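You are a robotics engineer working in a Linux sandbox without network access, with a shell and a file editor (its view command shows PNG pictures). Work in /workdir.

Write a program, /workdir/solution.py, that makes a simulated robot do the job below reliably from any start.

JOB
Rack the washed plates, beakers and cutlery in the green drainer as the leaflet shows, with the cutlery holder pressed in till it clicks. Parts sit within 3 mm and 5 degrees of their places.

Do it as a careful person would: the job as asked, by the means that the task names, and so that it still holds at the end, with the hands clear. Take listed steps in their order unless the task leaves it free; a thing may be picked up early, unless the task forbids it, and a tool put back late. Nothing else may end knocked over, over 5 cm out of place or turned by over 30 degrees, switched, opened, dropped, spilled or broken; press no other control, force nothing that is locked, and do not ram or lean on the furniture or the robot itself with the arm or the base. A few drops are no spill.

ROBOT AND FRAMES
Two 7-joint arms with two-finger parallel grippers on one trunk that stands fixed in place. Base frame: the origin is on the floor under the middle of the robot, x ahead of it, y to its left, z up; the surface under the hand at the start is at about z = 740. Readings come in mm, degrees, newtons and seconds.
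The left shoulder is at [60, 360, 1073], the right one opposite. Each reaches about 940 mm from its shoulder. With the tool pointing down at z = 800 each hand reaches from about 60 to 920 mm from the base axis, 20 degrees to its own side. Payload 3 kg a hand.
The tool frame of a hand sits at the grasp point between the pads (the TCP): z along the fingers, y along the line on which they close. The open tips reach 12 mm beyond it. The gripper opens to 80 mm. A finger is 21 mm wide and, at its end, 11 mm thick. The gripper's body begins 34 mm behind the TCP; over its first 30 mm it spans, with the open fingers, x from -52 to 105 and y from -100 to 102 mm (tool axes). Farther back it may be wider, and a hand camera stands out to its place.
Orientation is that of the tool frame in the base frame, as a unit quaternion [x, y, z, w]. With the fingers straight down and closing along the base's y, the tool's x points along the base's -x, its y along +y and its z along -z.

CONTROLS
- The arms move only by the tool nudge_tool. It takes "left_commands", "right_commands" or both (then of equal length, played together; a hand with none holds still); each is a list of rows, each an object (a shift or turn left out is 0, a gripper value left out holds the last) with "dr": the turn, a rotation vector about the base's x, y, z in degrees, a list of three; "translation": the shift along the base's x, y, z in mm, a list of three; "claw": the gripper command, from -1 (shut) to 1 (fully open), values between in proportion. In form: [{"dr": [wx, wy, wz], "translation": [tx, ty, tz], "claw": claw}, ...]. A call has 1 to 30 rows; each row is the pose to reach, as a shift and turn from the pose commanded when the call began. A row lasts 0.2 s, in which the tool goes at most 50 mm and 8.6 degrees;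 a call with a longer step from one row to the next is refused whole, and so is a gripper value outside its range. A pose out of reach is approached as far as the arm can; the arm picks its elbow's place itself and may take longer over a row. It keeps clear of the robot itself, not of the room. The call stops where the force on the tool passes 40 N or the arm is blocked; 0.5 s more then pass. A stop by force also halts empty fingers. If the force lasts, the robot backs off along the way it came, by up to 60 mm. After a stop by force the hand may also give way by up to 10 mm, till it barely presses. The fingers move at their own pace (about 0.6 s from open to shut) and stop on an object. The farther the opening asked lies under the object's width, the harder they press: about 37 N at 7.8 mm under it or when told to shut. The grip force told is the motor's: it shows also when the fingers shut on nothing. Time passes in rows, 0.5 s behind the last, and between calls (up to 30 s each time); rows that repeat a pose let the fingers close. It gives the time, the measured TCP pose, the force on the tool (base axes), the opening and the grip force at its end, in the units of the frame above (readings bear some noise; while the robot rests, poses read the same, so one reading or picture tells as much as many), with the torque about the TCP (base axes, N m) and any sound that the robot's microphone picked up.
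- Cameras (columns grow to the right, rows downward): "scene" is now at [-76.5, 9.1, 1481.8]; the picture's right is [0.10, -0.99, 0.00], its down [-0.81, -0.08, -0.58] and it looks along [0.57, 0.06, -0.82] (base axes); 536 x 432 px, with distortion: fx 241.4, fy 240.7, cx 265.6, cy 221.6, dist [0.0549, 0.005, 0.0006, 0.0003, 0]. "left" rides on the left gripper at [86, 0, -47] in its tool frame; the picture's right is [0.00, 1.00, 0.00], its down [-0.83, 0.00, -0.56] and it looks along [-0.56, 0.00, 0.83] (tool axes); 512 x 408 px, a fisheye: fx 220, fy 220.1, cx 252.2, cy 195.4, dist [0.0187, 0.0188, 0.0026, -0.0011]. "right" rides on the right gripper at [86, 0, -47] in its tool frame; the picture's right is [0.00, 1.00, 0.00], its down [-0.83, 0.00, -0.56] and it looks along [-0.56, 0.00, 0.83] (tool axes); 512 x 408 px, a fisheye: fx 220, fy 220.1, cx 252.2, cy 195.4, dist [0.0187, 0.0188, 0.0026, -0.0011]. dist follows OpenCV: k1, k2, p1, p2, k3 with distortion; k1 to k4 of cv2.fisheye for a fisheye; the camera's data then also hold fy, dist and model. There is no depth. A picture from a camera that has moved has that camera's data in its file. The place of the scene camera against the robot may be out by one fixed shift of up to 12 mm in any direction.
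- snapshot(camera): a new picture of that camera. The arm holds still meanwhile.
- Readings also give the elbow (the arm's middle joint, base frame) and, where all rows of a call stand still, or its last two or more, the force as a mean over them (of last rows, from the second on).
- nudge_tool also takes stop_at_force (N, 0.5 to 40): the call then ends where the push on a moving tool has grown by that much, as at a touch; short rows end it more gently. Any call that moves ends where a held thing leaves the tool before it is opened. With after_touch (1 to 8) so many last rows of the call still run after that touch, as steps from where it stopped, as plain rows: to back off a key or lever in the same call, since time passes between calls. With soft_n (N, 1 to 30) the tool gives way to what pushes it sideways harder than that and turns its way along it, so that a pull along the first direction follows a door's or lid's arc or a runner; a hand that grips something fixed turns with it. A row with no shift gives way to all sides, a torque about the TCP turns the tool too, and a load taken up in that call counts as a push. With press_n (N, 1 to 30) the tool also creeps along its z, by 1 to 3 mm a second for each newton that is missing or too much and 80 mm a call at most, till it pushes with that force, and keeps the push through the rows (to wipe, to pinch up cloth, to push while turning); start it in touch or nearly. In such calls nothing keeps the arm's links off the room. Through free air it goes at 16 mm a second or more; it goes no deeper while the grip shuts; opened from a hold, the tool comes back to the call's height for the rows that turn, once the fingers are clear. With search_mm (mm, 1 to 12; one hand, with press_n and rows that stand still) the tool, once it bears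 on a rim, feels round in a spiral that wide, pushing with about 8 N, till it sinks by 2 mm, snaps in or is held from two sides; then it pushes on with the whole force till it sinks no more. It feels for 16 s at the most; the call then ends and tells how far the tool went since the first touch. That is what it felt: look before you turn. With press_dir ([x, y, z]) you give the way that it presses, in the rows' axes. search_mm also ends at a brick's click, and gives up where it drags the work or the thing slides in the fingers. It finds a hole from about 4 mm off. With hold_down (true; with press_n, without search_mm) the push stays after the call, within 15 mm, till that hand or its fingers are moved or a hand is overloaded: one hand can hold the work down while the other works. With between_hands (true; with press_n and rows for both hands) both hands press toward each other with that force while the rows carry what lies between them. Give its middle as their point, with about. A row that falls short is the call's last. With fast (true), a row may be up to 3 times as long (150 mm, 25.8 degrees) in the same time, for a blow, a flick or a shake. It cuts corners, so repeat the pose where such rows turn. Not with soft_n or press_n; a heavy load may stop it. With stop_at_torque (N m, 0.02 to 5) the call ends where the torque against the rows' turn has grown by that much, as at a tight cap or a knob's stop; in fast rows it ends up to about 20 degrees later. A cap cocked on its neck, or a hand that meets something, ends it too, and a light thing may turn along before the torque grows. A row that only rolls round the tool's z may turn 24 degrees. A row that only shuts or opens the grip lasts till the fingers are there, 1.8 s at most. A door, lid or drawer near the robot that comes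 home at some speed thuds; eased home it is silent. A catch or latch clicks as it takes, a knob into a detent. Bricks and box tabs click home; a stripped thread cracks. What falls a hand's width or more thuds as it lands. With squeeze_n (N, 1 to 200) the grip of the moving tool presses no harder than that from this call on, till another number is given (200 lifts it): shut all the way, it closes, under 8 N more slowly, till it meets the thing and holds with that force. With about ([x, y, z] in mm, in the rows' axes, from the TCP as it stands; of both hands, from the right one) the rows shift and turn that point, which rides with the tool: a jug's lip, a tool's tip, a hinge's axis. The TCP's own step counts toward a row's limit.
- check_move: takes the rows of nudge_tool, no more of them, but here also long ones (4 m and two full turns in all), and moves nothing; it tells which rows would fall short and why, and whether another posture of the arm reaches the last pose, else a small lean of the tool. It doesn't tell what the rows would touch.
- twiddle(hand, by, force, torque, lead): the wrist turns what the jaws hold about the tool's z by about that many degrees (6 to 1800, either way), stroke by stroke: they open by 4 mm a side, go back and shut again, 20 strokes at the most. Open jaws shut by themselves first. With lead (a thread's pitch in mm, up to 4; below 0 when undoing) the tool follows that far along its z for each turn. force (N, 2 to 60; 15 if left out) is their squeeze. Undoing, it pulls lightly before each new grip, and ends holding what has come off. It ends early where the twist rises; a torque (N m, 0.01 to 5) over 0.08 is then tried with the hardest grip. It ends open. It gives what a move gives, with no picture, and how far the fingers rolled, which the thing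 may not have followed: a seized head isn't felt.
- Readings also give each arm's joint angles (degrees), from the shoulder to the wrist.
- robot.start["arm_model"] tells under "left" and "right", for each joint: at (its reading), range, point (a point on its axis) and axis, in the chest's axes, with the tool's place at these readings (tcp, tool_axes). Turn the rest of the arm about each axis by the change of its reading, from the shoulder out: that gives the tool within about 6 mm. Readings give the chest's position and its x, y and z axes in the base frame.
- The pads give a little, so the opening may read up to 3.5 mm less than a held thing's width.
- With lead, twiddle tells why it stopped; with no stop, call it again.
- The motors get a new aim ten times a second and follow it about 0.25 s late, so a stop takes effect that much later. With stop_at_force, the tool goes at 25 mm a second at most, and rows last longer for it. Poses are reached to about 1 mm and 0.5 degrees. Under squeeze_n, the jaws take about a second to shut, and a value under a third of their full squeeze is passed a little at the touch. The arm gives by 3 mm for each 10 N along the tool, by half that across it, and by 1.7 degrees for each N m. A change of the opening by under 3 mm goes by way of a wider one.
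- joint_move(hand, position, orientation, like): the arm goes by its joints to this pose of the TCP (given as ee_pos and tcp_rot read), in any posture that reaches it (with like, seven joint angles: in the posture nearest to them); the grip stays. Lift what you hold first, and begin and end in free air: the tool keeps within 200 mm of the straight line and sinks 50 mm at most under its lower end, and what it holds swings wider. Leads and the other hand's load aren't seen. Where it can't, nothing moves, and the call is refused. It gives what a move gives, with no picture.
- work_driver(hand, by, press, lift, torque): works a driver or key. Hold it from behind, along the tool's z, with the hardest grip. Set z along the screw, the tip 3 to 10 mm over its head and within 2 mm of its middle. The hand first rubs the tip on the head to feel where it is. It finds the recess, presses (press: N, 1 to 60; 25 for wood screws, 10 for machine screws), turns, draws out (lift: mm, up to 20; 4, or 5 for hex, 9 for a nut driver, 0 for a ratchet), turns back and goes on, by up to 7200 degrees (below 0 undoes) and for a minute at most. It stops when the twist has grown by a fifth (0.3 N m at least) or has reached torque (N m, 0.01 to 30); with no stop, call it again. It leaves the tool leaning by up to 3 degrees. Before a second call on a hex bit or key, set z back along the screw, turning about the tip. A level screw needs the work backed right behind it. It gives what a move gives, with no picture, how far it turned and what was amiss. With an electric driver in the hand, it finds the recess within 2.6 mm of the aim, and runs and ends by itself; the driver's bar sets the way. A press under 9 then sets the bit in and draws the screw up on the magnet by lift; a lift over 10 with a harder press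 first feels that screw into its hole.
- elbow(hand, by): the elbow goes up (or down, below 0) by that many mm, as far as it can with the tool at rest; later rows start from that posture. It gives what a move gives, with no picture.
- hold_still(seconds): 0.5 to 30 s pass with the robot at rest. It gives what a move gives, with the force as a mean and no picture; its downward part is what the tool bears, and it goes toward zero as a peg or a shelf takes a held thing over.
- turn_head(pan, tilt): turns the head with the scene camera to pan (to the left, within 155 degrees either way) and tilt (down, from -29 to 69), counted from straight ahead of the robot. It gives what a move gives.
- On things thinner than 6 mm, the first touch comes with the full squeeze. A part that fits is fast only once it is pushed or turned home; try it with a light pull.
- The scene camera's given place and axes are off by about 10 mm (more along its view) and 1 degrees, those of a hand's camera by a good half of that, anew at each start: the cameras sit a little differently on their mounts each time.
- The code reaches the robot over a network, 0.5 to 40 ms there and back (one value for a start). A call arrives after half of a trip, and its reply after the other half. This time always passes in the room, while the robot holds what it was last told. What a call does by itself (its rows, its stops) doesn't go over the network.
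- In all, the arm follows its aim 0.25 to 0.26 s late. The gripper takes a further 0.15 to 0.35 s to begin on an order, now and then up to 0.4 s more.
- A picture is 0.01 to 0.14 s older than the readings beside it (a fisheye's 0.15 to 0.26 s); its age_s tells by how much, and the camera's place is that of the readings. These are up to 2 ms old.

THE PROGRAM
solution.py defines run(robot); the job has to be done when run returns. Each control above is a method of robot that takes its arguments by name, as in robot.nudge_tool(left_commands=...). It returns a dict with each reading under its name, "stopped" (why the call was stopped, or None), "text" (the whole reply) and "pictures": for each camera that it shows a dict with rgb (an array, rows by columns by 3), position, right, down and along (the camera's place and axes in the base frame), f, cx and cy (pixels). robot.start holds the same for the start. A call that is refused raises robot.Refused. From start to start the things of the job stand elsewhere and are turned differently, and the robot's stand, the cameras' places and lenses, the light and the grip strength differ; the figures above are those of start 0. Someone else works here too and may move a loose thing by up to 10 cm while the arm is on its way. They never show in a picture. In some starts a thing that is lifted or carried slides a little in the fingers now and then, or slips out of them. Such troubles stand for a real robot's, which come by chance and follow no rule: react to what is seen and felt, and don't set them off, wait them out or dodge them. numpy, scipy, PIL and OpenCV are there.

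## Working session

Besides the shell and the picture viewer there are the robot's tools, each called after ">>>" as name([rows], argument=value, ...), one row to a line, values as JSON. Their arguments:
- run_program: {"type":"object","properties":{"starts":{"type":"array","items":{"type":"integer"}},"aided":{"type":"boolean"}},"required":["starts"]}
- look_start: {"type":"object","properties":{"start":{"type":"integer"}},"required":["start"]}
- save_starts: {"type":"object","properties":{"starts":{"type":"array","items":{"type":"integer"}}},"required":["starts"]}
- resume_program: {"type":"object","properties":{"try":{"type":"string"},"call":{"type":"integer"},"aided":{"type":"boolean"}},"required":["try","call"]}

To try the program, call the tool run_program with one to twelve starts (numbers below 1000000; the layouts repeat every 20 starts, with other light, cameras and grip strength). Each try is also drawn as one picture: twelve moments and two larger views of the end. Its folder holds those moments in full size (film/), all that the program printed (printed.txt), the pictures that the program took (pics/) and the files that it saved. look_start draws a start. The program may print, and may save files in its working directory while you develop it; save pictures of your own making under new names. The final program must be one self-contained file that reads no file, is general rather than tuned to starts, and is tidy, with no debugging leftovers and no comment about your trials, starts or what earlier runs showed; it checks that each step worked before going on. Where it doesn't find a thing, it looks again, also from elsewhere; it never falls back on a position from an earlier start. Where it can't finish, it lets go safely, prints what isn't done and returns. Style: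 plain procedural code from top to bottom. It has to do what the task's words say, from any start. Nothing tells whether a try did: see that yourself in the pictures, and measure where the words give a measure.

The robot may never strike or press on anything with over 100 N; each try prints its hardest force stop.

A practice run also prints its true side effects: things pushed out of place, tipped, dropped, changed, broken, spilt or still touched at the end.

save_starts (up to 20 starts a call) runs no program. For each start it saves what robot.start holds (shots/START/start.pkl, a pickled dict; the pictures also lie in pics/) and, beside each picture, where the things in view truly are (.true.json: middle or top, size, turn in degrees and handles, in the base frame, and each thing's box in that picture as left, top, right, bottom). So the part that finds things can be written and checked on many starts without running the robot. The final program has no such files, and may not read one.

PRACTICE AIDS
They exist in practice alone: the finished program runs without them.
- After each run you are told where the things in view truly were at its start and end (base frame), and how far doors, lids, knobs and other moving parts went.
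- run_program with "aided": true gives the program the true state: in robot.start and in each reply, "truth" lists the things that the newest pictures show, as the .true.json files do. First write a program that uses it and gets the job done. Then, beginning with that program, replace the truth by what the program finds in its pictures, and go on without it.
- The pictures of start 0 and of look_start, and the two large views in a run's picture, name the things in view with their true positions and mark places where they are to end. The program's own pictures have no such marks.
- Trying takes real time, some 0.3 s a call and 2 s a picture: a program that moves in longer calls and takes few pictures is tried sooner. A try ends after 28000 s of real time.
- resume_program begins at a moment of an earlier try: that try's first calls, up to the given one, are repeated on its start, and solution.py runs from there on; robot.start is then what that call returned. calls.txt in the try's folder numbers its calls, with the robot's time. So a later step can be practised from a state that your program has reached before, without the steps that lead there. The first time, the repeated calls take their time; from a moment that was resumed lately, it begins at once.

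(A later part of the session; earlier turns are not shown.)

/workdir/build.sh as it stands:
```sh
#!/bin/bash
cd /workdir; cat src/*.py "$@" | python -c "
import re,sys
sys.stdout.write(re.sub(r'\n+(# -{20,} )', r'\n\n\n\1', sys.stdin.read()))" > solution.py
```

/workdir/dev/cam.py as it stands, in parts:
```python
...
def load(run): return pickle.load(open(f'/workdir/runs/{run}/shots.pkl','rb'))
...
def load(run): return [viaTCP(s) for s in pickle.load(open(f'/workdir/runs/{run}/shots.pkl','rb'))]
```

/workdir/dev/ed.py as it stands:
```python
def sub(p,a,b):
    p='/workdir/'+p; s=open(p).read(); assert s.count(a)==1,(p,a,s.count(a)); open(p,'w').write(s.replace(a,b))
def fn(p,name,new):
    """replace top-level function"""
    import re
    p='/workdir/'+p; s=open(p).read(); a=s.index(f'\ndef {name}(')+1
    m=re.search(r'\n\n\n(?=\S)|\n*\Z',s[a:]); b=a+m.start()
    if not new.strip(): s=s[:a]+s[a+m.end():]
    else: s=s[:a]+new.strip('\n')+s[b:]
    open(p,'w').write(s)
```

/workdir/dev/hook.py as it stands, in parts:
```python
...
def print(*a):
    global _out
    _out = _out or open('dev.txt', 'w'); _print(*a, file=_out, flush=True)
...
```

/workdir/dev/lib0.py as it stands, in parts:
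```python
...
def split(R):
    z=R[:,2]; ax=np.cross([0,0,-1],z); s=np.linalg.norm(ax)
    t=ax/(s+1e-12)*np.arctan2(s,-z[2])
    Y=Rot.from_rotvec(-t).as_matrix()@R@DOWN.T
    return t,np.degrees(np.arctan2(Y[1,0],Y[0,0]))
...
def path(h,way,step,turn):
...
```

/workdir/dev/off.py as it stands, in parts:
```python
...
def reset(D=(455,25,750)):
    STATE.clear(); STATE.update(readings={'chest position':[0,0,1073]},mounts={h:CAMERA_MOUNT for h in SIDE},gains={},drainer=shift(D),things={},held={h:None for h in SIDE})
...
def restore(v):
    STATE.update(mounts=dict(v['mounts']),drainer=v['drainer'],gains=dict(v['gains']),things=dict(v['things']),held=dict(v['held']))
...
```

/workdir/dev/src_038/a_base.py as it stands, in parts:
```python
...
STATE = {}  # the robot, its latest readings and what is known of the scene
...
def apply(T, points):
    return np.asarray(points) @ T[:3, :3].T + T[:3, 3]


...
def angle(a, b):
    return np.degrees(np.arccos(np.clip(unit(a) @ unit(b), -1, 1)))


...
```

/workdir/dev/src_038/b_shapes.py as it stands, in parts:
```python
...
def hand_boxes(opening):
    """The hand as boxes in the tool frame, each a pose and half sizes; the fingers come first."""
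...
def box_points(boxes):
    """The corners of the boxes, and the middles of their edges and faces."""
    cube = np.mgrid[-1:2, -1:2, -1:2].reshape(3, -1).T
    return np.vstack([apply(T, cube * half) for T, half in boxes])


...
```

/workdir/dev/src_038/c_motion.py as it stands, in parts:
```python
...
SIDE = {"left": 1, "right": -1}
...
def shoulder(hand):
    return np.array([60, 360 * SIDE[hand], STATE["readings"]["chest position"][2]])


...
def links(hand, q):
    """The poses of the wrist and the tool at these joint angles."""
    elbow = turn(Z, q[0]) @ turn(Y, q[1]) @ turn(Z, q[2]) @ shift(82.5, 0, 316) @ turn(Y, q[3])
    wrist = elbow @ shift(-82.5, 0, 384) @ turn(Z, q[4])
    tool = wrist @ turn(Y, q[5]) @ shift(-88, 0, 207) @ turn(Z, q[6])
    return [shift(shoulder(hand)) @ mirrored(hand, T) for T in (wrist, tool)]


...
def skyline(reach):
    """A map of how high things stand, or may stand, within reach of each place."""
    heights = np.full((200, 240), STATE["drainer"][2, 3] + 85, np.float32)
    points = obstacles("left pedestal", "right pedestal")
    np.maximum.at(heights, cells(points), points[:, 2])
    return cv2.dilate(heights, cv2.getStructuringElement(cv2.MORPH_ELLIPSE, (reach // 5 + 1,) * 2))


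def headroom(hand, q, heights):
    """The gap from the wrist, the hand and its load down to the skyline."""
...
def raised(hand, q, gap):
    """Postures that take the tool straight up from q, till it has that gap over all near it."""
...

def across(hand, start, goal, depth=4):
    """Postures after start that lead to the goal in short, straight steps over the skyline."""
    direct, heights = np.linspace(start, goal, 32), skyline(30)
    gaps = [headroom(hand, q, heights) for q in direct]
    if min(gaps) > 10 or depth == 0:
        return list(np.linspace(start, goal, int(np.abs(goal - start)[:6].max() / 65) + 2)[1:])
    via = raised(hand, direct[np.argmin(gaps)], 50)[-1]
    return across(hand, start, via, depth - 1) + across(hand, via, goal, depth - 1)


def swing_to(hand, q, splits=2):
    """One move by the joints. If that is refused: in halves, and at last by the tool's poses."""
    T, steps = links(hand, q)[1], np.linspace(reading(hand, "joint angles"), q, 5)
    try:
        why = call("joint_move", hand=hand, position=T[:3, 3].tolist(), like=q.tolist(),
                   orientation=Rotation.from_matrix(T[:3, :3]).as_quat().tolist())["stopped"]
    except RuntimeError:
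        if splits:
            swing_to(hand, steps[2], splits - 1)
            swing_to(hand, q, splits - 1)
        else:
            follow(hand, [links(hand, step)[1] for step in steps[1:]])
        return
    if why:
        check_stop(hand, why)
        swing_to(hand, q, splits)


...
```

```bash
cd /workdir; cat dev/off.py | head -50; python - <<'E'
import pickle,numpy as np
from scipy.spatial.transform import Rotation as R
np.set_printoptions(precision=0,suppress=True,linewidth=200)
L=pickle.load(open('/workdir/runs/037_start239/log.pkl','rb'))
for i in range(99,128):
    l=L[i-1]; r=l['rd']; z=R.from_quat(r['left_tcp_rot']).as_matrix()[:,2]
    print(i,l['control'],'<'.join(l['where'].split('<')[:5])[:60],np.array(r['left_ee_pos']),np.round(z*100),np.array(r['left_joint angles']))
E
```

```text
"""offline access to the program"""
import glob, pickle, json, sys, time
exec(''.join(open(f).read() for f in sorted(glob.glob('/workdir/src/*.py'))))
np.set_printoptions(precision=2,suppress=True,linewidth=170)
def reset(D=(455,25,750)):
    STATE.clear(); STATE.update(readings={'chest position':[0,0,1073]},mounts={h:CAMERA_MOUNT for h in SIDE},gains={},drainer=shift(D),things={},held={h:None for h in SIDE})
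def old(run):
    out=[]
    for s in pickle.load(open(f'/workdir/runs/{run}/shots.pkl','rb')):
        s['camera']=h=s['cam']
        if h in SIDE:
            T=shift(s['rd'][h+'_ee_pos']); T[:3,:3]=Rotation.from_quat(s['rd'][h+'_tcp_rot']).as_matrix(); s['tool']=T; s['opening']=s['rd'][h+'_grip_width']
        out.append(s)
    return out
def save(im,name='s'): cv2.imwrite(f'/workdir/dev/v/{name}.png',np.ascontiguousarray(im[:,:,::-1]))
def tile(ims, cols):
    ims=list(ims)
    while len(ims)%cols: ims.append(np.zeros_like(ims[0]))
    return np.vstack([np.hstack(ims[i:i+cols]) for i in range(0,len(ims),cols)])
reset()
def views(run):
    V=pickle.load(open(glob.glob(f'/workdir/runs/{run}*/views.pkl')[0],'rb'))
    return V
def restore(v):
    STATE.update(mounts=dict(v['mounts']),drainer=v['drainer'],gains=dict(v['gains']),things=dict(v['things']),held=dict(v['held']))
def label(im,t,sc=1):
    im=cv2.resize(im,(int(512*sc),int(408*sc)),interpolation=cv2.INTER_CUBIC if sc>1 else cv2.INTER_AREA); cv2.putText(im,t,(4,14),0,.45,(255,255,0),1); return im
def setup(run):
    V=views(run); reset(); STATE['drainer']=spot_drainer(V[1],V[1]['tool'][:2,3]); ok=calibrate(V[1:8]); balance_white(V[1]); balance_white(V[5]); balance_white(V[0])
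    print(run,ok,STATE['drainer'][:3,3],round(bearing(STATE['drainer'][:3,0]),2),[difference(CAMERA_MOUNT,STATE['mounts'][h]).round(1) for h in SIDE]); return V
def draw(v,kind,T,im=None,sc=1,col=(255,0,0)):
    im=cv2.resize(v['rgb'],None,fx=sc,fy=sc,interpolation=cv2.INTER_CUBIC) if im is None else im
    for P in HULLS[kind] if kind not in CUTLERY else []:
        px=(project(v,apply(T,P))+.5)*sc-.5; cv2.polylines(im,[np.int32(cv2.convexHull(np.float32(px))*16)],True,col,1,cv2.LINE_AA,4)
    if kind in CUTLERY:
        for p in (project(v,cutlery_edges(kind,T,camera_pose(v)[:3,3])[0])+.5)*sc-.5: cv2.circle(im,tuple(np.int32(p*16)),12,col,-1,cv2.LINE_AA,4)
    return im
TN={'plate':'small plate','beaker':'beaker','holder':'cutlery holder','spoon':'rice spoon','ladle':'small ladle'}
def tr(v,kind,p):
    t=[t for t in v['truth'] if t['name']==TN[kind]]
    return min(t,key=lambda t:np.linalg.norm(t['centre']-p)) if t else dict(centre=np.zeros(3),tilt=0,yaw=0)
def world(s):
    """STATE from the truth of layout s (orientation of tilted things guessed)"""
    T={}
    for c in ('scene','left','right'):
        for t in json.load(open(f'/workdir/shots/{s}/pics/000_{c}.true.json'))['things']: T[(t['name'],tuple(t['centre']))]=t
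    g=lambda n:[t for t in T.values() if t['name']==n]
    reset(g('dish drainer')[0]['centre'][:2]+[750]); STATE.update(racked=set()); STATE['last seen']={}
    for h in SIDE:
        STATE['failed grasps']=[]; STATE['things'][h+' pedestal']=('pedestal',shift(shoulder(h))); STATE['readings'][h+'_joint angles']=REST; P=links(h,REST)[1]; STATE['readings'][h+'_ee_pos']=P[:3,3]; STATE['readings'][h+'_tcp_rot']=Rotation.from_matrix(P[:3,:3]).as_quat()
99 nudge_tool send<set_opening<look<sits_right<rack [400. 122. 988.] [-21.  18. -96.] [ 35.  -7.   0. 137.  -1.  66.  -4.]
100 snapshot snap<snap<look<sits_right<rack [400. 122. 988.] [-21.  18. -96.] [ 35.  -7.   0. 137.  -1.  66.  -4.]
101 joint_move swing_to<change_posture<travel<look<find [317. 310. 924.] [-55.   9. -83.] [  8. -14.   3. 156.   1.  72.   0.]
102 nudge_tool send<follow<change_posture<travel<look [317. 309. 924.] [-55.  10. -83.] [  8. -13.   3. 156.   1.  72.   0.]
103 snapshot snap<snap<look<find<approach [317. 309. 924.] [-55.  10. -83.] [  8. -13.   3. 156.   1.  72.   0.]
104 nudge_tool send<set_opening<approach<take<attempt [317. 309. 924.] [-55.  10. -83.] [  8. -14.   3. 156.   1.  72.   0.]
105 joint_move swing_to<change_posture<travel<approach<take [317. 309. 935.] [-55.  10. -83.] [  8. -15.   3. 156.   1.  74.   0.]
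106 joint_move swing_to<change_posture<travel<approach<take [249. 320. 938.] [-69. -15. -71.] [ 41. -27. -42. 163.  -3.  81. -22.]
107 joint_move swing_to<swing_to<change_posture<travel<approach [213. 322. 952.] [-83. -18. -52.] [ 45. -24. -48. 162.   0.  92. -23.]
108 joint_move swing_to<swing_to<swing_to<change_posture<travel [197. 322. 962.] [-89. -19. -42.] [ 47. -23. -51. 161.   2.  97. -24.]
109 nudge_tool send<follow<swing_to<swing_to<swing_to [182. 325. 976.] [-93. -20. -30.] [ 48. -21. -54. 160.   3. 103. -25.]
110 nudge_tool send<follow<swing_to<swing_to<swing_to [172. 318. 962.] [-96. -22. -19.] [ 50. -10. -54. 160.   8. 103. -34.]
111 nudge_tool send<follow<swing_to<swing_to<swing_to [165. 314. 950.] [-96. -24. -13.] [ 52.  -3. -55. 160.  12. 103. -38.]
112 nudge_tool send<follow<swing_to<swing_to<swing_to [160. 315. 940.] [-96. -27. -11.] [ 52.   1. -55. 161.  14. 102. -41.]
113 nudge_tool send<follow<swing_to<swing_to<swing_to [164. 319. 936.] [-94. -29. -15.] [ 51.  -0. -56. 161.  13. 100. -40.]
114 joint_move swing_to<change_posture<travel<approach<take [231. 315. 953.] [-71. -26. -66.] [ 121.   43. -119.  161.   34.  102.  -74.]
115 joint_move swing_to<change_posture<travel<approach<take [350. 371. 885.] [-13.  -6. -99.] [ 121.   38. -113.  167.   51.   52.  -93.]
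116 nudge_tool send<follow<change_posture<travel<approach [348. 371. 828.] [-13.  -6. -99.] [106.  22. -96. 167.  53.  34. -94.]
117 check_move travel<approach<take<attempt<rack [348. 371. 828.] [-13.  -6. -99.] [106.  22. -96. 167.  53.  34. -94.]
118 snapshot snap<snap<approach<take<attempt [348. 371. 828.] [-13.  -6. -99.] [106.  22. -96. 167.  53.  34. -94.]
119 nudge_tool send<follow<reach_in<take<attempt [322. 368. 799.] [-14. -10. -99.] [ 91.  14. -80. 170.  56.  26. -98.]
120 nudge_tool send<follow<settle<reach_in<take [323. 370. 798.] [-14. -11. -98.] [ 89.  14. -78. 170.  57.  26. -99.]
121 nudge_tool send<follow<reach_in<take<attempt [320. 366. 771.] [-13. -11. -98.] [  71.   21.  -56.  166.   72.   26. -110.]
122 nudge_tool send<follow<reach_in<take<attempt [318. 366. 768.] [-13. -11. -99.] [  70.   21.  -55.  166.   74.   26. -111.]
123 nudge_tool send<follow<reach_in<take<attempt [319. 366. 769.] [-13. -10. -99.] [  71.   21.  -55.  166.   73.   26. -110.]
124 nudge_tool send<set_opening<take<attempt<rack [318. 366. 769.] [-15. -11. -98.] [  71.   21.  -56.  166.   72.   27. -109.]
125 nudge_tool send<follow<swing_up<take<attempt [339. 364. 803.] [-14. -10. -99.] [ 89.  14. -79. 168.  52.  26. -94.]
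126 nudge_tool send<follow<swing_up<take<attempt [344. 323. 918.] [-12. -10. -99.] [ 135.   44. -122.  167.   50.   61.  -85.]
127 joint_move swing_to<change_posture<travel<bring_over<put [344. 323. 983.] [-12. -10. -99.] [ 136.   54. -131.  163.   44.   75.  -84.]
```

```bash
cd /workdir; cat > dev/selfc.py <<'E'
exec(open('/workdir/dev/off.py').read())
np.set_printoptions(precision=0,suppress=True,linewidth=200)
reset(); BP=box_points(hand_boxes(80))
def rad(h,q):
    P=apply(links(h,q)[1],BP); return np.linalg.norm((P-shoulder(h))[:,:2],axis=1).min()
def lean(h,q):
    T=links(h,q)[1]; return 90-angle(T[:3,2],(shoulder(h)-T[:3,3])*[1,1,0])
allr=[]
for f in sorted(glob.glob('/workdir/runs/03[5-7]*/log.pkl')):
    L=pickle.load(open(f,'rb'))
    for i in range(1,len(L)):
        for h in SIDE:
            a,b=(np.array(L[k]['rd'][h+'_joint angles']) for k in (i-1,i))
            if np.abs(a-b).max()<3: continue
            Q=np.linspace(a,b,7) if L[i]['control']=='joint_move' else [b]
            r=min(rad(h,q) for q in Q); l=max(lean(h,q) for q in Q); allr.append((r,l))
            if r<135 or l>48: print(f.split('/')[3],i+1,h,L[i]['control'],L[i]['tag'],L[i]['where'].split('<')[-5:-3],f'r {r:.0f} lean {l:.0f}',a,b)
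A=np.array(allr); print(len(A),np.percentile(A[:,0],[0,.1,1,5]),np.percentile(A[:,1],[100,99.9,99,95]))
E
python dev/selfc.py | cut -c1-230
```

```text
035_start180 540 right nudge_tool ladle ['rack', 'rack'] r 129 lean 11 [ 31.   2.   3. 170. -47.  36. -12.] [ 30.   8.   0. 169. -56.  33.  -6.]
035_start199 105 left joint_move second lime plate ['rack', 'rack'] r 119 lean 51 [ 42. -33. -39. 167.  -4.  72. -46.] [ 55. -29. -56. 161.   2. 101. -46.]
035_start199 106 left nudge_tool second lime plate ['rack', 'rack'] r 100 lean 52 [ 55. -29. -56. 161.   2. 101. -46.] [ 63. -11. -63. 160.   9. 106. -59.]
035_start199 107 left nudge_tool second lime plate ['rack', 'rack'] r 87 lean 49 [ 63. -11. -63. 160.   9. 106. -59.] [ 63.   0. -62. 159.  14. 109. -66.]
035_start199 110 left nudge_tool second lime plate ['rack', 'rack'] r 114 lean 58 [ 63.   0. -62. 159.  14. 109. -66.] [ 60.  -5. -62. 154.  12. 116. -61.]
035_start199 111 left joint_move second lime plate ['rack', 'rack'] r 114 lean 58 [ 60.  -5. -62. 154.  12. 116. -61.] [ 25. -10. -31. 159.  15.  90. -21.]
035_start199 117 left joint_move second lime plate ['rack', 'rack'] r 129 lean 45 [ 26. -30. -40. 166.  -3.  75. -11.] [ 33. -27. -49. 164.  -0.  88. -14.]
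035_start199 118 left joint_move second lime plate ['rack', 'rack'] r 126 lean 50 [ 33. -27. -49. 164.  -0.  88. -14.] [ 37. -25. -53. 162.   1.  94. -15.]
035_start199 119 left nudge_tool second lime plate ['rack', 'rack'] r 110 lean 55 [ 37. -25. -53. 162.   1.  94. -15.] [ 38. -21. -55. 161.   3. 100. -18.]
035_start199 120 left nudge_tool second lime plate ['rack', 'rack'] r 96 lean 52 [ 38. -21. -55. 161.   3. 100. -18.] [ 35.  -9. -49. 161.  10. 101. -28.]
035_start199 121 left nudge_tool second lime plate ['rack', 'rack'] r 85 lean 49 [ 35.  -9. -49. 161.  10. 101. -28.] [ 36.  -3. -49. 161.  12. 100. -32.]
035_start199 122 left nudge_tool second lime plate ['rack', 'rack'] r 78 lean 47 [ 36.  -3. -49. 161.  12. 100. -32.] [ 36.   2. -49. 161.  14. 100. -36.]
035_start199 123 left nudge_tool second lime plate ['rack', 'rack'] r 85 lean 49 [ 36.   2. -49. 161.  14. 100. -36.] [ 35.  -1. -50. 162.  13.  97. -33.]
035_start199 124 left joint_move second lime plate ['rack', 'rack'] r 74 lean 51 [ 35.  -1. -50. 162.  13.  97. -33.] [ 114.   43. -119.  161.   35.   99.  -69.]
035_start199 140 left joint_move second lime plate ['rack', 'rack'] r 218 lean 62 [ 122.   38. -110.  145.   23.  102.  -46.] [ 93.  10. -70. 136.   8. 104. -11.]
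035_start199 141 left joint_move second lime plate ['rack', 'rack'] r 257 lean 62 [ 93.  10. -70. 136.   8. 104. -11.] [ 69. -12. -34. 127.  -4. 106.  19.]
035_start199 478 right nudge_tool ladle ['rack', 'rack'] r 129 lean 11 [ 32.   2.   2. 170. -47.  36. -12.] [ 30.   8.  -1. 168. -55.  33.  -6.]
036_start210 85 right joint_move far spoon ['rack', 'rack'] r 139 lean 55 [-18. -20.  36. 159.  14.  67. -56.] [-35. -27.  53. 158.  13.  96. -73.]
036_start210 86 right joint_move far spoon ['rack', 'rack'] r 112 lean 71 [-35. -27.  53. 158.  13.  96. -73.] [-48. -10.  64. 158.   5.  99. -63.]
036_start210 87 right joint_move far spoon ['rack', 'rack'] r 104 lean 77 [-48. -10.  64. 158.   5.  99. -63.] [-50.  -2.  65. 157.   1. 100. -58.]
036_start210 89 right joint_move far spoon ['rack', 'rack'] r 95 lean 82 [-49.   0.  65. 158.  -0. 102. -59.] [-100.   38.  111.  157.  -17.  108.  -35.]
036_start210 90 right joint_move far spoon ['rack', 'rack'] r 110 lean 63 [-100.   38.  111.  157.  -17.  108.  -35.] [-108.   47.  114.  160.  -34.   81.  -34.]
037_start239 107 left joint_move second lime plate ['rack', 'rack'] r 138 lean 50 [ 41. -27. -42. 163.  -3.  81. -22.] [ 45. -24. -48. 162.   0.  92. -23.]
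037_start239 108 left joint_move second lime plate ['rack', 'rack'] r 127 lean 54 [ 45. -24. -48. 162.   0.  92. -23.] [ 47. -23. -51. 161.   2.  97. -24.]
037_start239 109 left nudge_tool second lime plate ['rack', 'rack'] r 109 lean 57 [ 47. -23. -51. 161.   2.  97. -24.] [ 48. -21. -54. 160.   3. 103. -25.]
037_start239 110 left nudge_tool second lime plate ['rack', 'rack'] r 96 lean 55 [ 48. -21. -54. 160.   3. 103. -25.] [ 50. -10. -54. 160.   8. 103. -34.]
037_start239 111 left nudge_tool second lime plate ['rack', 'rack'] r 86 lean 52 [ 50. -10. -54. 160.   8. 103. -34.] [ 52.  -3. -55. 160.  12. 103. -38.]
037_start239 112 left nudge_tool second lime plate ['rack', 'rack'] r 79 lean 49 [ 52.  -3. -55. 160.  12. 103. -38.] [ 52.   1. -55. 161.  14. 102. -41.]
037_start239 114 left joint_move second lime plate ['rack', 'rack'] r 76 lean 52 [ 51.  -0. -56. 161.  13. 100. -40.] [ 121.   43. -119.  161.   34.  102.  -74.]
037_start239 129 left joint_move second lime plate ['rack', 'rack'] r 216 lean 62 [ 122.   38. -110.  145.   23.  102.  -50.] [ 95.  10. -71. 136.   8. 104. -14.]
037_start239 130 left joint_move second lime plate ['rack', 'rack'] r 256 lean 62 [ 95.  10. -71. 136.   8. 104. -14.] [ 71. -13. -37. 127.  -5. 107.  17.]
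7128 [ 74.  88. 158. 207.] [82. 61. 35. 29.]
```

```bash
cd /workdir; cat > dev/e_final2.py <<'E'
import sys; sys.path.insert(0,'/workdir/dev')
from ed import sub, fn
fn('src/c_motion.py','across','''
def inward_lean(hand, q):
    """By how many degrees the tool points back toward its own shoulder."""
    wrist, tool = links(hand, q)
    return 90 - angle(tool[:3, 2], (shoulder(hand) - wrist[:3, 3]) * [1, 1, 0])


def across(hand, start, goal, depth=4):
    """Postures after start that lead to the goal in short, straight steps over the skyline.

    Where the hand would tip back toward the robot on the way, the elbow opens.
    """
    direct, heights = np.linspace(start, goal, 32), skyline(30)
    leans = np.array([inward_lean(hand, q) for q in direct])
    excess = leans - max(leans[0], leans[-1], 20)
    lacks = np.maximum([10 - headroom(hand, q, heights) for q in direct], 5 * (excess - 10))
    if lacks.max() < 0 or depth == 0:
        return list(np.linspace(start, goal, int(np.abs(goal - start)[:6].max() / 65) + 2)[1:])
    via = direct[lacks.argmax()]
    via[3] -= max(excess[lacks.argmax()], 0)
    via = raised(hand, via, 50)[-1]
    return across(hand, start, via, depth - 1) + across(hand, via, goal, depth - 1)
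''')
E
python dev/e_final2.py
cat > dev/replay.py <<'E'
exec(open('/workdir/dev/off.py').read())
np.set_printoptions(precision=0,suppress=True,linewidth=200)
src=open('/workdir/dev/src_038/c_motion.py').read(); a=src.index('def across('); exec(src[a:src.index('def swing_to')].replace('across(','across0('))
reset(); BP=box_points(hand_boxes(80))
def stats(h,path):
    Q=np.vstack([np.linspace(a,b,8) for a,b in zip(path,path[1:])]); P=np.vstack([apply(links(h,q)[1],BP) for q in Q]); H=skyline(30)
    return np.array([len(path)-1,np.linalg.norm((P-shoulder(h))[:,:2],axis=1).min(),max(inward_lean(h,q) for q in Q),min(headroom(h,q,H) for q in Q),P[:,0].max(),P[:,2].max()])
n=d=0
for f in sorted(glob.glob(f'/workdir/runs/{sys.argv[1]}/log.pkl')):
    L=pickle.load(open(f,'rb')); V=pickle.load(open(f.replace('log','views'),'rb')); first=None
    for i,l in enumerate(L):
        if 'change_posture' in l['where']:
            if first is None: first=i
            if l['where'].startswith('send<follow<change_posture') and (i+1==len(L) or not L[i+1]['where'].startswith('send<follow<change_posture')):
                A,B=L[max(first-1,0)]['rd'],l['rd']; first=None
                h=max(SIDE,key=lambda h:np.abs(np.subtract(A[h+'_joint angles'],B[h+'_joint angles'])).max())
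                v=[v for v in V if v['call']<=i]
                if not v: continue
                restore(v[-1]); STATE['held']=l['held']
                if l['held'][h]: STATE['things'].pop(l['held'][h]['name'],None)
                s,g=np.array(A[h+'_joint angles']),np.array(B[h+'_joint angles'])
                s,g=raised(h,s,20)[-1],raised(h,g,20)[-1]
                p0,p1=[s]+across0(h,s,g),[s]+across(h,s,g); n+=1
                if len(p0)!=len(p1) or np.abs(np.array(p0)-p1).max()>2:
                    d+=1; print(f.split('/')[3][-3:],i+1,h[0],(l['tag'] or '')[:12],stats(h,p0),'->',stats(h,p1),s,g)
        else: first=None
print(n,d)
E
(python dev/replay.py '037_start2[23][0-4]' > dev/v/r1.txt & python dev/replay.py '037_start2[23][5-9]' > dev/v/r2.txt & python dev/replay.py '035_start19*' > dev/v/r3.txt & python dev/replay.py '036*' > dev/v/r4.txt & wait); cat dev/v/r[1-4].txt | cut -c1-200
```

```text
601 0
239 116 l second lime  [   5.   81.   77.   12.  504. 1186.] -> [   4.  189.   43.   28.  612. 1190.] [  8. -15.   3. 156.   1.  74.   0.] [ 121.   38. -113.  167.   51.   52.  -93.]
239 132 l second lime  [   4.  201.   62.   29.  555. 1348.] -> [   4.  201.   25.   29.  638. 1366.] [ 137.   53. -132.  163.   43.   74.  -83.] [ 46. -11.  -2. 127. -15.  79.  50.]
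355 2
196 334 r far spoon [   2.  269.   27.   23.  654. 1233.] -> [   2.  269.   25.   23.  656. 1237.] [ -11.   -5.    2.  156.   44.   42. -136.] [ 36.  18.  -5. 116. -42.  81. -39.]
199 126 l second lime  [   5.   81.   76.   11.  471. 1171.] -> [   4.  182.   39.   29.  603. 1182.] [ -8. -16.  -3. 164.  18.  64.  18.] [ 118.   38. -112.  167.   53.   53.  -93.]
199 143 l second lime  [   4.  207.   62.   29.  555. 1347.] -> [   4.  210.   25.   30.  638. 1368.] [ 137.   54. -131.  163.   44.   74.  -79.] [ 47. -11.  -2. 127. -15.  79.  50.]
383 3
208 257 l ladle [   5.  196.   29.  -42.  570. 1192.] -> [   5.  216.   25.  -35.  570. 1191.] [-22.   3.   0. 142.  21.  60.  25.] [ 108.   27. -100.  163.   12.   26.   86.]
208 275 l ladle [   6.  200.   27.  -48.  548. 1275.] -> [   6.  211.   25.  -44.  548. 1275.] [ 106.   26. -102.  163.   10.   24.   84.] [ 88. -20. -42. 144.  63.  25.  81.]
210 94 r far spoon [   6.   91.   71.  -32.  534. 1189.] -> [   5.  170.   32.   27.  625. 1213.] [ 17.  -0.   8. 147.   0.  63.   0.] [-103.   33.  101.  169.  -35.   21.  -55.]
274 3
```

```bash
cd /workdir; cut -c1-170 runs/036_start208/dev.txt | head -40; python - <<'E'
import pickle,numpy as np
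from scipy.spatial.transform import Rotation as R
np.set_printoptions(precision=0,suppress=True,linewidth=200)
L=pickle.load(open('/workdir/runs/036_start208/log.pkl','rb'))
for i in range(246,280):
    l=L[i-1]; r=l['rd']; z=R.from_quat(r['left_tcp_rot']).as_matrix()[:,2]
    print(i,l['control'],'<'.join(l['where'].split('<')[:5])[:60],np.array(r['left_ee_pos']),np.round(z*100),np.array(r['left_joint angles']))
E
```

```text
drainer [405.1 124.9 751.4] 0.14 [array([ 2.9,  1.2, -5.9]), array([  1.5,  -0.9, -15.5])] leaflet [653.7 189.2]
== cutlery holder call 44 t 62
   grasp right at [ 587.2 -344.3  779.5] tilt 1/17 q [ 18.  28.  -6. 121. -46.  55. -39.] cost 41 comfort 141 0.6s
   hand: shift [-2.1 -0.2  1.5] turn 0.5 w 59.6 err [-0.3  1.   1.5] tilt 0.4/0
== cutlery holder call 68 t 96
   grasp right at [ 658.  -300.7  779.3] tilt 0/-3 q [ 19.  37.  -5. 105. -43.  59. -45.] cost 41 comfort 141 0.7s
   hand: shift [-2.3  0.1  1.2] turn 0.3 w 59.9 err [-1.3  1.2  0.5] tilt 0.4/0
== cutlery holder call 93 t 132
   grasp right at [ 673.4 -303.1  778.6] tilt 0/-65 q [  7.  34.  -2. 112.   2.  34. -27.] cost 0 comfort 147 0.1s
   hand: shift [-0.4  0.7  7.2] turn 0.9 w 31.1 err [ 0.1 -0.6  2.5] tilt 1.1/2
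   >> 127 nudge_tool heard: snap
== far spoon call 129 t 187
   grasp right at [ 333.1 -184.3  761.4] tilt 90/-90 q [  39.   15.   -5.  157.  108.   25. -162.] cost 0 comfort 76 0.1s
   bowl 0.74 [-0.3 -1.2] tilt 10.2/10
   bowl 0.70 [-0.2 -1.4] tilt 10.4/11
== near spoon call 162 t 237
   grasp right at [ 390.4 -184.3  761.4] tilt 90/-90 q [  58.   20.  -28.  151.   99.   33. -153.] cost 0 comfort 100 0.1s
near spoon: the hand met something
== near spoon call 176 t 265
   grasp right at [ 390.3 -183.8  761.3] tilt 90/-90 q [  58.   20.  -28.  151.   99.   33. -153.] cost 0 comfort 99 0.1s
near spoon: the hand met something
== near spoon call 192 t 294
   grasp right at [ 390.  -184.4  761.3] tilt 90/-90 q [ 28.  18.   0. 158.  -2.   4. -60.] cost 39 comfort 89 0.2s
near spoon: the hand met something
== ladle call 208 t 325
   grasp left at [ 270.2 -208.7  772.4] tilt 90/-90 q [  47.   37.   16.  130.  -19.   -5. -192.] cost 51 comfort 33 13.8s
== ladle call 244 t 396
   grasp left at [420.7 428.4 768.6] tilt 83/-89 q [ 54.  30. -47. 159.  14.   4.  87.] cost 0 comfort 78 0.1s
   xx refused 254 left [ 55. -27. -54. 157. -31.  70. 117.] [ 109.   25. -102.  163.    8.   25.   89.] False
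   xx refused 267 left [ 105.   27. -100.  163.   13.   24.   82.] [ 55. -29. -53. 156. -30.  70. 116.] True
   bowl 0.48 [ 0.  -0.1] tilt 10.5/10
   bowl 0.44 [-0.1 -0.4] tilt 10.3/11
== near spoon call 292 t 472
   grasp right at [ 390.  -184.1  761.4] tilt 90/-90 q [  59.   21.  -29.  151.   99.   34. -153.] cost 0 comfort 101 0.1s
near spoon: the hand met something
== near spoon call 305 t 499
   grasp right at [ 389.8 -190.8  761.4] tilt 90/-90 q [  52.   19.  -21.  151.   96.   27. -150.] cost 8 comfort 80 0.1s
near spoon: the hand met something
== near spoon call 321 t 526
   grasp right at [ 390.1 -184.3  761.3] tilt 90/-90 q [  59.   21.  -29.  151.   99.   34. -153.] cost 0 comfort 101 0.1s
246 joint_move swing_to<change_posture<travel<look<find [438. 456. 894.] [-24. -42. -87.] [-22.   3.   0. 142.  21.  60.  24.]
247 nudge_tool send<follow<change_posture<travel<look [437. 455. 896.] [-25. -43. -87.] [-22.   3.   0. 142.  21.  60.  25.]
248 nudge_tool send<set_opening<look<find<approach [437. 455. 896.] [-24. -43. -87.] [-22.   3.   0. 142.  21.  60.  25.]
249 snapshot snap<snap<look<find<approach [437. 455. 896.] [-24. -43. -87.] [-22.   3.   0. 142.  21.  60.  25.]
250 nudge_tool send<set_opening<approach<take<attempt [437. 455. 896.] [-24. -43. -87.] [-22.   3.   0. 142.  21.  60.  25.]
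251 joint_move swing_to<change_posture<travel<approach<take [384. 428. 928.] [-39.  -2. -92.] [ 29. -14. -40. 151. -12.  63.  77.]
252 joint_move swing_to<change_posture<travel<approach<take [369. 399. 928.] [-36.  14. -92.] [ 49. -24. -53. 155. -29.  66. 106.]
253 joint_move swing_to<change_posture<travel<approach<take [357. 377. 928.] [-38.  18. -91.] [ 53. -26. -54. 156. -30.  69. 113.]
254 joint_move swing_to<change_posture<travel<approach<take [352. 369. 928.] [-37.  19. -91.] [ 55. -27. -54. 157. -31.  70. 117.]
255 joint_move swing_to<swing_to<change_posture<travel<approach [338. 354. 834.] [-43.  16. -89.] [ 72.  -1. -67. 160. -11.  47. 102.]
256 joint_move swing_to<swing_to<change_posture<travel<approach [422. 410. 882.] [ -0.  36. -93.] [ 110.   24. -103.  163.    6.   25.   90.]
257 nudge_tool send<follow<change_posture<travel<approach [420. 410. 823.] [ -1.  37. -93.] [ 81.  23. -73. 162.   4.  14.  95.]
258 check_move travel<approach<take<attempt<rack [420. 410. 823.] [ -1.  37. -93.] [ 81.  23. -73. 162.   4.  14.  95.]
259 snapshot snap<snap<approach<take<attempt [420. 410. 823.] [ -1.  37. -93.] [ 81.  23. -73. 162.   4.  14.  95.]
260 nudge_tool send<follow<reach_in<take<attempt [421. 422. 796.] [ -1.  36. -93.] [ 65.  26. -59. 161.   6.   8.  93.]
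261 nudge_tool send<follow<settle<reach_in<take [420. 420. 796.] [ -0.  36. -93.] [ 65.  25. -59. 161.   5.   8.  93.]
262 nudge_tool send<follow<settle<reach_in<take [421. 420. 795.] [ -1.  37. -93.] [ 65.  26. -59. 161.   6.   9.  94.]
263 nudge_tool send<follow<reach_in<take<attempt [421. 431. 771.] [ -1.  37. -93.] [ 54.  29. -49. 160.   7.   4.  93.]
264 nudge_tool send<follow<reach_in<take<attempt [421. 432. 767.] [ -1.  36. -93.] [ 52.  29. -47. 159.   7.   3.  92.]
265 nudge_tool send<set_opening<take<attempt<rack [421. 432. 767.] [ -1.  36. -93.] [ 52.  29. -47. 159.   7.   3.  92.]
266 nudge_tool send<follow<take<attempt<rack [420. 432. 838.] [ -1.  36. -93.] [ 84.  22. -80. 163.   4.  15.  91.]
267 joint_move swing_to<change_posture<travel<bring_over<put [420. 431. 882.] [ -1.  36. -93.] [ 105.   27. -100.  163.   13.   24.   82.]
268 joint_move swing_to<swing_to<change_posture<travel<bring_over [339. 354. 834.] [-43.  11. -89.] [ 75.  -1. -72. 160.  -8.  47.  99.]
269 joint_move swing_to<swing_to<change_posture<travel<bring_over [354. 364. 936.] [-37.  15. -92.] [ 51. -27. -50. 157. -27.  69. 114.]
270 joint_move swing_to<change_posture<travel<bring_over<put [372. 355. 937.] [-30.  15. -94.] [ 53. -27. -50. 156. -29.  65. 116.]
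271 joint_move swing_to<change_posture<travel<bring_over<put [404. 315. 946.] [-18.   9. -98.] [ 52. -24. -45. 155. -24.  56. 117.]
272 joint_move swing_to<change_posture<travel<bring_over<put [445. 210. 976.] [  1. -16. -99.] [ 60. -22. -42. 153. -10.  40. 116.]
273 joint_move swing_to<change_posture<travel<bring_over<put [ 436.   73. 1030.] [ -0. -55. -83.] [ 80. -23. -48. 149.  22.  30. 101.]
274 joint_move swing_to<change_posture<travel<bring_over<put [ 406.  -28. 1078.] [  0. -79. -61.] [ 92. -22. -46. 145.  61.  23.  82.]
275 nudge_tool send<follow<change_posture<travel<bring_over [406. -28. 991.] [  0. -78. -62.] [101.  -7. -56. 143.  87.  29.  57.]
276 check_move travel<bring_over<put<attempt<rack [406. -28. 991.] [  0. -78. -62.] [101.  -7. -56. 143.  87.  29.  57.]
277 snapshot snap<snap<check_bowl<bring_over<put [406. -28. 991.] [  0. -78. -62.] [101.  -7. -56. 143.  87.  29.  57.]
278 nudge_tool send<follow<put<attempt<rack [405. -27. 977.] [  0. -79. -61.] [101.  -4. -57. 143.  92.  32.  53.]
279 nudge_tool send<follow<settle<put<attempt [406. -28. 977.] [  0. -79. -62.] [101.  -4. -57. 143.  91.  32.  54.]
```

```bash
cd /workdir; cat > dev/e_final3.py <<'E'
import sys; sys.path.insert(0,'/workdir/dev')
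from ed import sub, fn
sub('src/c_motion.py','''    via[3] -= max(excess[lacks.argmax()], 0)
''','''    via[3] -= max(excess[lacks.argmax()], abs(goal[2] - start[2]) / 2 - 15, 0)
''')
sub('src/c_motion.py','''    Where the hand would tip back toward the robot on the way, the elbow opens.
''','''    The elbow opens where it has to swing far, or where the hand would tip toward the robot.
''')
E
python dev/e_final3.py
(python dev/replay.py '037_start2[23][0-4]' > dev/v/r1.txt & python dev/replay.py '037_start2[23][5-9]' > dev/v/r2.txt & python dev/replay.py '035_start19*' > dev/v/r3.txt & python dev/replay.py '036*' > dev/v/r4.txt &  python dev/replay.py '035_start18[0-7]' > dev/v/r5.txt & wait); cat dev/v/r[1-5].txt | cut -c1-200
```

```text
222 407 r far spoon [   3.  228.   35.   23.  603. 1234.] -> [   3.  228.   35.   23.  603. 1240.] [ -17.  -13.   38.  164.   67.   37. -129.] [ 48.  27.  -1. 101. -32.  94. -33.]
223 339 r far spoon [   3.  227.   35.   30.  604. 1237.] -> [   3.  227.   35.   30.  609. 1244.] [ -19.  -14.   39.  164.   68.   38. -129.] [ 48.  26.  -2. 101. -32.  95. -34.]
230 121 l second lime  [   3.  208.   13.   30.  490. 1377.] -> [   3.  208.   13.   24.  516. 1386.] [ -42.  -53.   48.  164.   42.   64. -119.] [ 36. -17.   4. 133. -15.  77.  45.]
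230 383 r far spoon [   3.  221.   37.   20.  552. 1235.] -> [   3.  221.   37.   20.  572. 1244.] [ -20.  -15.   42.  164.   71.   38. -130.] [ 53.  22.  -4. 110. -29.  92. -30.]
230 420 r near spoon [   3.  234.   44.   27.  515. 1268.] -> [   3.  234.   44.   27.  519. 1273.] [ -11.  -11.   32.  163.   61.   32. -124.] [ 61.  15.  -3. 119. -26.  96. -23.]
232 457 r ladle [   3.  216.   34.   18.  609. 1291.] -> [   3.  216.   34.   21.  609. 1286.] [ -30.  -17.   45.  165.   68.   43. -134.] [ 43.  18.   4.  98. -35. 104. -39.]
234 363 r far spoon [   3.  229.   35.   21.  605. 1235.] -> [   3.  229.   35.   21.  605. 1240.] [ -18.  -13.   38.  163.   67.   38. -130.] [ 46.  27.   0. 101. -34.  94. -32.]
601 7
228 389 r near spoon [   3.  251.   43.   31.  513. 1268.] -> [   3.  251.   43.   25.  531. 1265.] [ -17.  -10.   45.  160.   71.   34. -125.] [ 61.  19.  -2. 111. -23.  97. -23.]
239 116 l second lime  [   5.   81.   77.   12.  504. 1186.] -> [   3.  196.   34.   30.  699. 1268.] [  8. -15.   3. 156.   1.  74.   0.] [ 121.   38. -113.  167.   51.   52.  -93.]
239 132 l second lime  [   4.  201.   62.   29.  555. 1348.] -> [   4.  201.   14.   30.  666. 1488.] [ 137.   53. -132.  163.   43.   74.  -83.] [ 46. -11.  -2. 127. -15.  79.  50.]
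355 3
190 397 r near spoon [   3.  235.   41.   31.  516. 1266.] -> [   3.  235.   41.   31.  531. 1277.] [ -20.  -13.   39.  162.   66.   38. -129.] [ 58.  13.  -1. 120. -25.  93. -24.]
196 334 r far spoon [   2.  269.   27.   23.  654. 1233.] -> [   2.  269.   25.   23.  656. 1237.] [ -11.   -5.    2.  156.   44.   42. -136.] [ 36.  18.  -5. 116. -42.  81. -39.]
199 126 l second lime  [   5.   81.   76.   11.  471. 1171.] -> [   3.  187.   29.   29.  664. 1232.] [ -8. -16.  -3. 164.  18.  64.  18.] [ 118.   38. -112.  167.   53.   53.  -93.]
199 143 l second lime  [   4.  207.   62.   29.  555. 1347.] -> [   4.  210.   14.   30.  663. 1481.] [ 137.   54. -131.  163.   44.   74.  -79.] [ 47. -11.  -2. 127. -15.  79.  50.]
383 4
208 220 l ladle [   2.  310.    0.   25.  630. 1338.] -> [   2.  310.    0.   30.  650. 1338.] [-39. -26.  -1. 144.  -1.  62. -39.] [  22.   21.   41.  138.  -21.    6. -191.]
208 235 l ladle [   2.  269.   11.   16.  613. 1290.] -> [   2.  269.   11.   16.  627. 1286.] [  26.   23.   39.  134.  -23.    9. -189.] [-25.  -2.   1. 152.  37.  48.  37.]
208 257 l ladle [   5.  196.   29.  -42.  570. 1192.] -> [   3.  257.   23.   30.  775. 1339.] [-22.   3.   0. 142.  21.  60.  25.] [ 108.   27. -100.  163.   12.   26.   86.]
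208 275 l ladle [   6.  200.   27.  -48.  548. 1275.] -> [   3.  257.    1.   23.  648. 1273.] [ 106.   26. -102.  163.   10.   24.   84.] [ 88. -20. -42. 144.  63.  25.  81.]
210 94 r far spoon [   6.   91.   71.  -32.  534. 1189.] -> [   3.  218.   29.   20.  707. 1209.] [ 17.  -0.   8. 147.   0.  63.   0.] [-103.   33.  101.  169.  -35.   21.  -55.]
210 110 r far spoon [   3.  220.   42.   20.  555. 1213.] -> [   3.  220.   42.   20.  584. 1238.] [ -21.  -19.   48.  166.   64.   36. -120.] [ 56.  26.  -5. 105. -32.  99. -30.]
274 6
185 484 r far spoon [   2.  277.   29.   30.  608. 1231.] -> [   2.  277.   27.   30.  619. 1242.] [ -10.   -3.   -0.  154.   43.   43. -136.] [ 39.  11.  -5. 124. -40.  81. -37.]
187 403 r far spoon [   2.  270.   27.   30.  655. 1232.] -> [   2.  270.   25.   30.  656. 1236.] [   3.   -4.  -12.  156.   43.   42. -135.] [ 30.  17.   2. 116. -43.  83. -39.]
783 2
```

```bash
cd /workdir; sed -i 's|abs(goal\[2\] - start\[2\]) / 2 - 15, 0)|abs(goal[2] - start[2]) / 3 - 10, 0)|' src/c_motion.py
(python dev/replay.py '037_start230' > dev/v/r1.txt & python dev/replay.py '037_start239' > dev/v/r2.txt & python dev/replay.py '035_start199' > dev/v/r3.txt & python dev/replay.py '036*2[01][80]' > dev/v/r4.txt & wait); cat dev/v/r[1-4].txt | cut -c1-200
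```

```text
230 121 l second lime  [   3.  208.   13.   30.  490. 1377.] -> [   3.  208.   13.   30.  507. 1383.] [ -42.  -53.   48.  164.   42.   64. -119.] [ 36. -17.   4. 133. -15.  77.  45.]
230 383 r far spoon [   3.  221.   37.   20.  552. 1235.] -> [   3.  221.   37.   20.  562. 1242.] [ -20.  -15.   42.  164.   71.   38. -130.] [ 53.  22.  -4. 110. -29.  92. -30.]
230 420 r near spoon [   3.  234.   44.   27.  515. 1268.] -> [   3.  234.   44.   27.  518. 1268.] [ -11.  -11.   32.  163.   61.   32. -124.] [ 61.  15.  -3. 119. -26.  96. -23.]
77 3
239 116 l second lime  [   5.   81.   77.   12.  504. 1186.] -> [   4.  196.   34.   30.  636. 1226.] [  8. -15.   3. 156.   1.  74.   0.] [ 121.   38. -113.  167.   51.   52.  -93.]
239 132 l second lime  [   4.  201.   62.   29.  555. 1348.] -> [   4.  201.   14.   30.  643. 1370.] [ 137.   53. -132.  163.   43.   74.  -83.] [ 46. -11.  -2. 127. -15.  79.  50.]
86 2
199 126 l second lime  [   5.   81.   76.   11.  471. 1171.] -> [   3.  187.   29.   23.  624. 1237.] [ -8. -16.  -3. 164.  18.  64.  18.] [ 118.   38. -112.  167.   53.   53.  -93.]
199 143 l second lime  [   4.  207.   62.   29.  555. 1347.] -> [   4.  210.   14.   30.  640. 1369.] [ 137.   54. -131.  163.   44.   74.  -79.] [ 47. -11.  -2. 127. -15.  79.  50.]
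147 2
208 220 l ladle [   2.  310.    0.   25.  630. 1338.] -> [   2.  310.    0.   25.  643. 1338.] [-39. -26.  -1. 144.  -1.  62. -39.] [  22.   21.   41.  138.  -21.    6. -191.]
208 235 l ladle [   2.  269.   11.   16.  613. 1290.] -> [   2.  269.   11.   11.  622. 1286.] [  26.   23.   39.  134.  -23.    9. -189.] [-25.  -2.   1. 152.  37.  48.  37.]
208 257 l ladle [   5.  196.   29.  -42.  570. 1192.] -> [   3.  257.   23.   19.  701. 1280.] [-22.   3.   0. 142.  21.  60.  25.] [ 108.   27. -100.  163.   12.   26.   86.]
208 275 l ladle [   6.  200.   27.  -48.  548. 1275.] -> [   5.  247.   15.  -24.  617. 1274.] [ 106.   26. -102.  163.   10.   24.   84.] [ 88. -20. -42. 144.  63.  25.  81.]
210 94 r far spoon [   6.   91.   71.  -32.  534. 1189.] -> [   4.  218.   29.   26.  637. 1183.] [ 17.  -0.   8. 147.   0.  63.   0.] [-103.   33.  101.  169.  -35.   21.  -55.]
210 110 r far spoon [   3.  220.   42.   20.  555. 1213.] -> [   3.  220.   42.   20.  572. 1226.] [ -21.  -19.   48.  166.   64.   36. -120.] [ 56.  26.  -5. 105. -32.  99. -30.]
172 6
```

```bash
cd /workdir; sed -i 's|abs(goal\[2\] - start\[2\]) / 3 - 10, 0)|abs(goal[2] - start[2]) / 2.5 - 10, 0)|' src/c_motion.py
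(python dev/replay.py '037_start230' > dev/v/r1.txt & python dev/replay.py '037_start239' > dev/v/r2.txt & python dev/replay.py '035_start199' > dev/v/r3.txt & python dev/replay.py '036*2[01][80]' > dev/v/r4.txt & wait); cat dev/v/r[1-4].txt | cut -c1-110; ./build.sh dev/hook.py
```

```text
230 121 l second lime  [   3.  208.   13.   30.  490. 1377.] -> [   3.  208.   13.   24.  518. 1386.] [ -42.  
230 383 r far spoon [   3.  221.   37.   20.  552. 1235.] -> [   3.  221.   37.   20.  574. 1245.] [ -20.  -15
230 420 r near spoon [   3.  234.   44.   27.  515. 1268.] -> [   3.  234.   44.   27.  524. 1277.] [ -11.  -1
77 3
239 116 l second lime  [   5.   81.   77.   12.  504. 1186.] -> [   3.  196.   34.   22.  665. 1218.] [  8. -1
239 132 l second lime  [   4.  201.   62.   29.  555. 1348.] -> [   4.  201.   14.   30.  656. 1417.] [ 137.  
86 2
199 126 l second lime  [   5.   81.   76.   11.  471. 1171.] -> [   3.  187.   29.   17.  635. 1189.] [ -8. -1
199 143 l second lime  [   4.  207.   62.   29.  555. 1347.] -> [   4.  210.   14.   27.  653. 1412.] [ 137.  
147 2
208 220 l ladle [   2.  310.    0.   25.  630. 1338.] -> [   2.  310.    0.   30.  653. 1338.] [-39. -26.  -1.
208 235 l ladle [   2.  269.   11.   16.  613. 1290.] -> [   2.  269.   11.   15.  631. 1281.] [  26.   23.   
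208 257 l ladle [   5.  196.   29.  -42.  570. 1192.] -> [   3.  257.   23.   29.  745. 1306.] [-22.   3.   0.
208 275 l ladle [   6.  200.   27.  -48.  548. 1275.] -> [   3.  257.    1.   26.  642. 1273.] [ 106.   26. -1
210 94 r far spoon [   6.   91.   71.  -32.  534. 1189.] -> [   3.  218.   29.   12.  677. 1179.] [ 17.  -0.  
210 110 r far spoon [   3.  220.   42.   20.  555. 1213.] -> [   3.  220.   42.   20.  583. 1236.] [ -21.  -19
172 6
```

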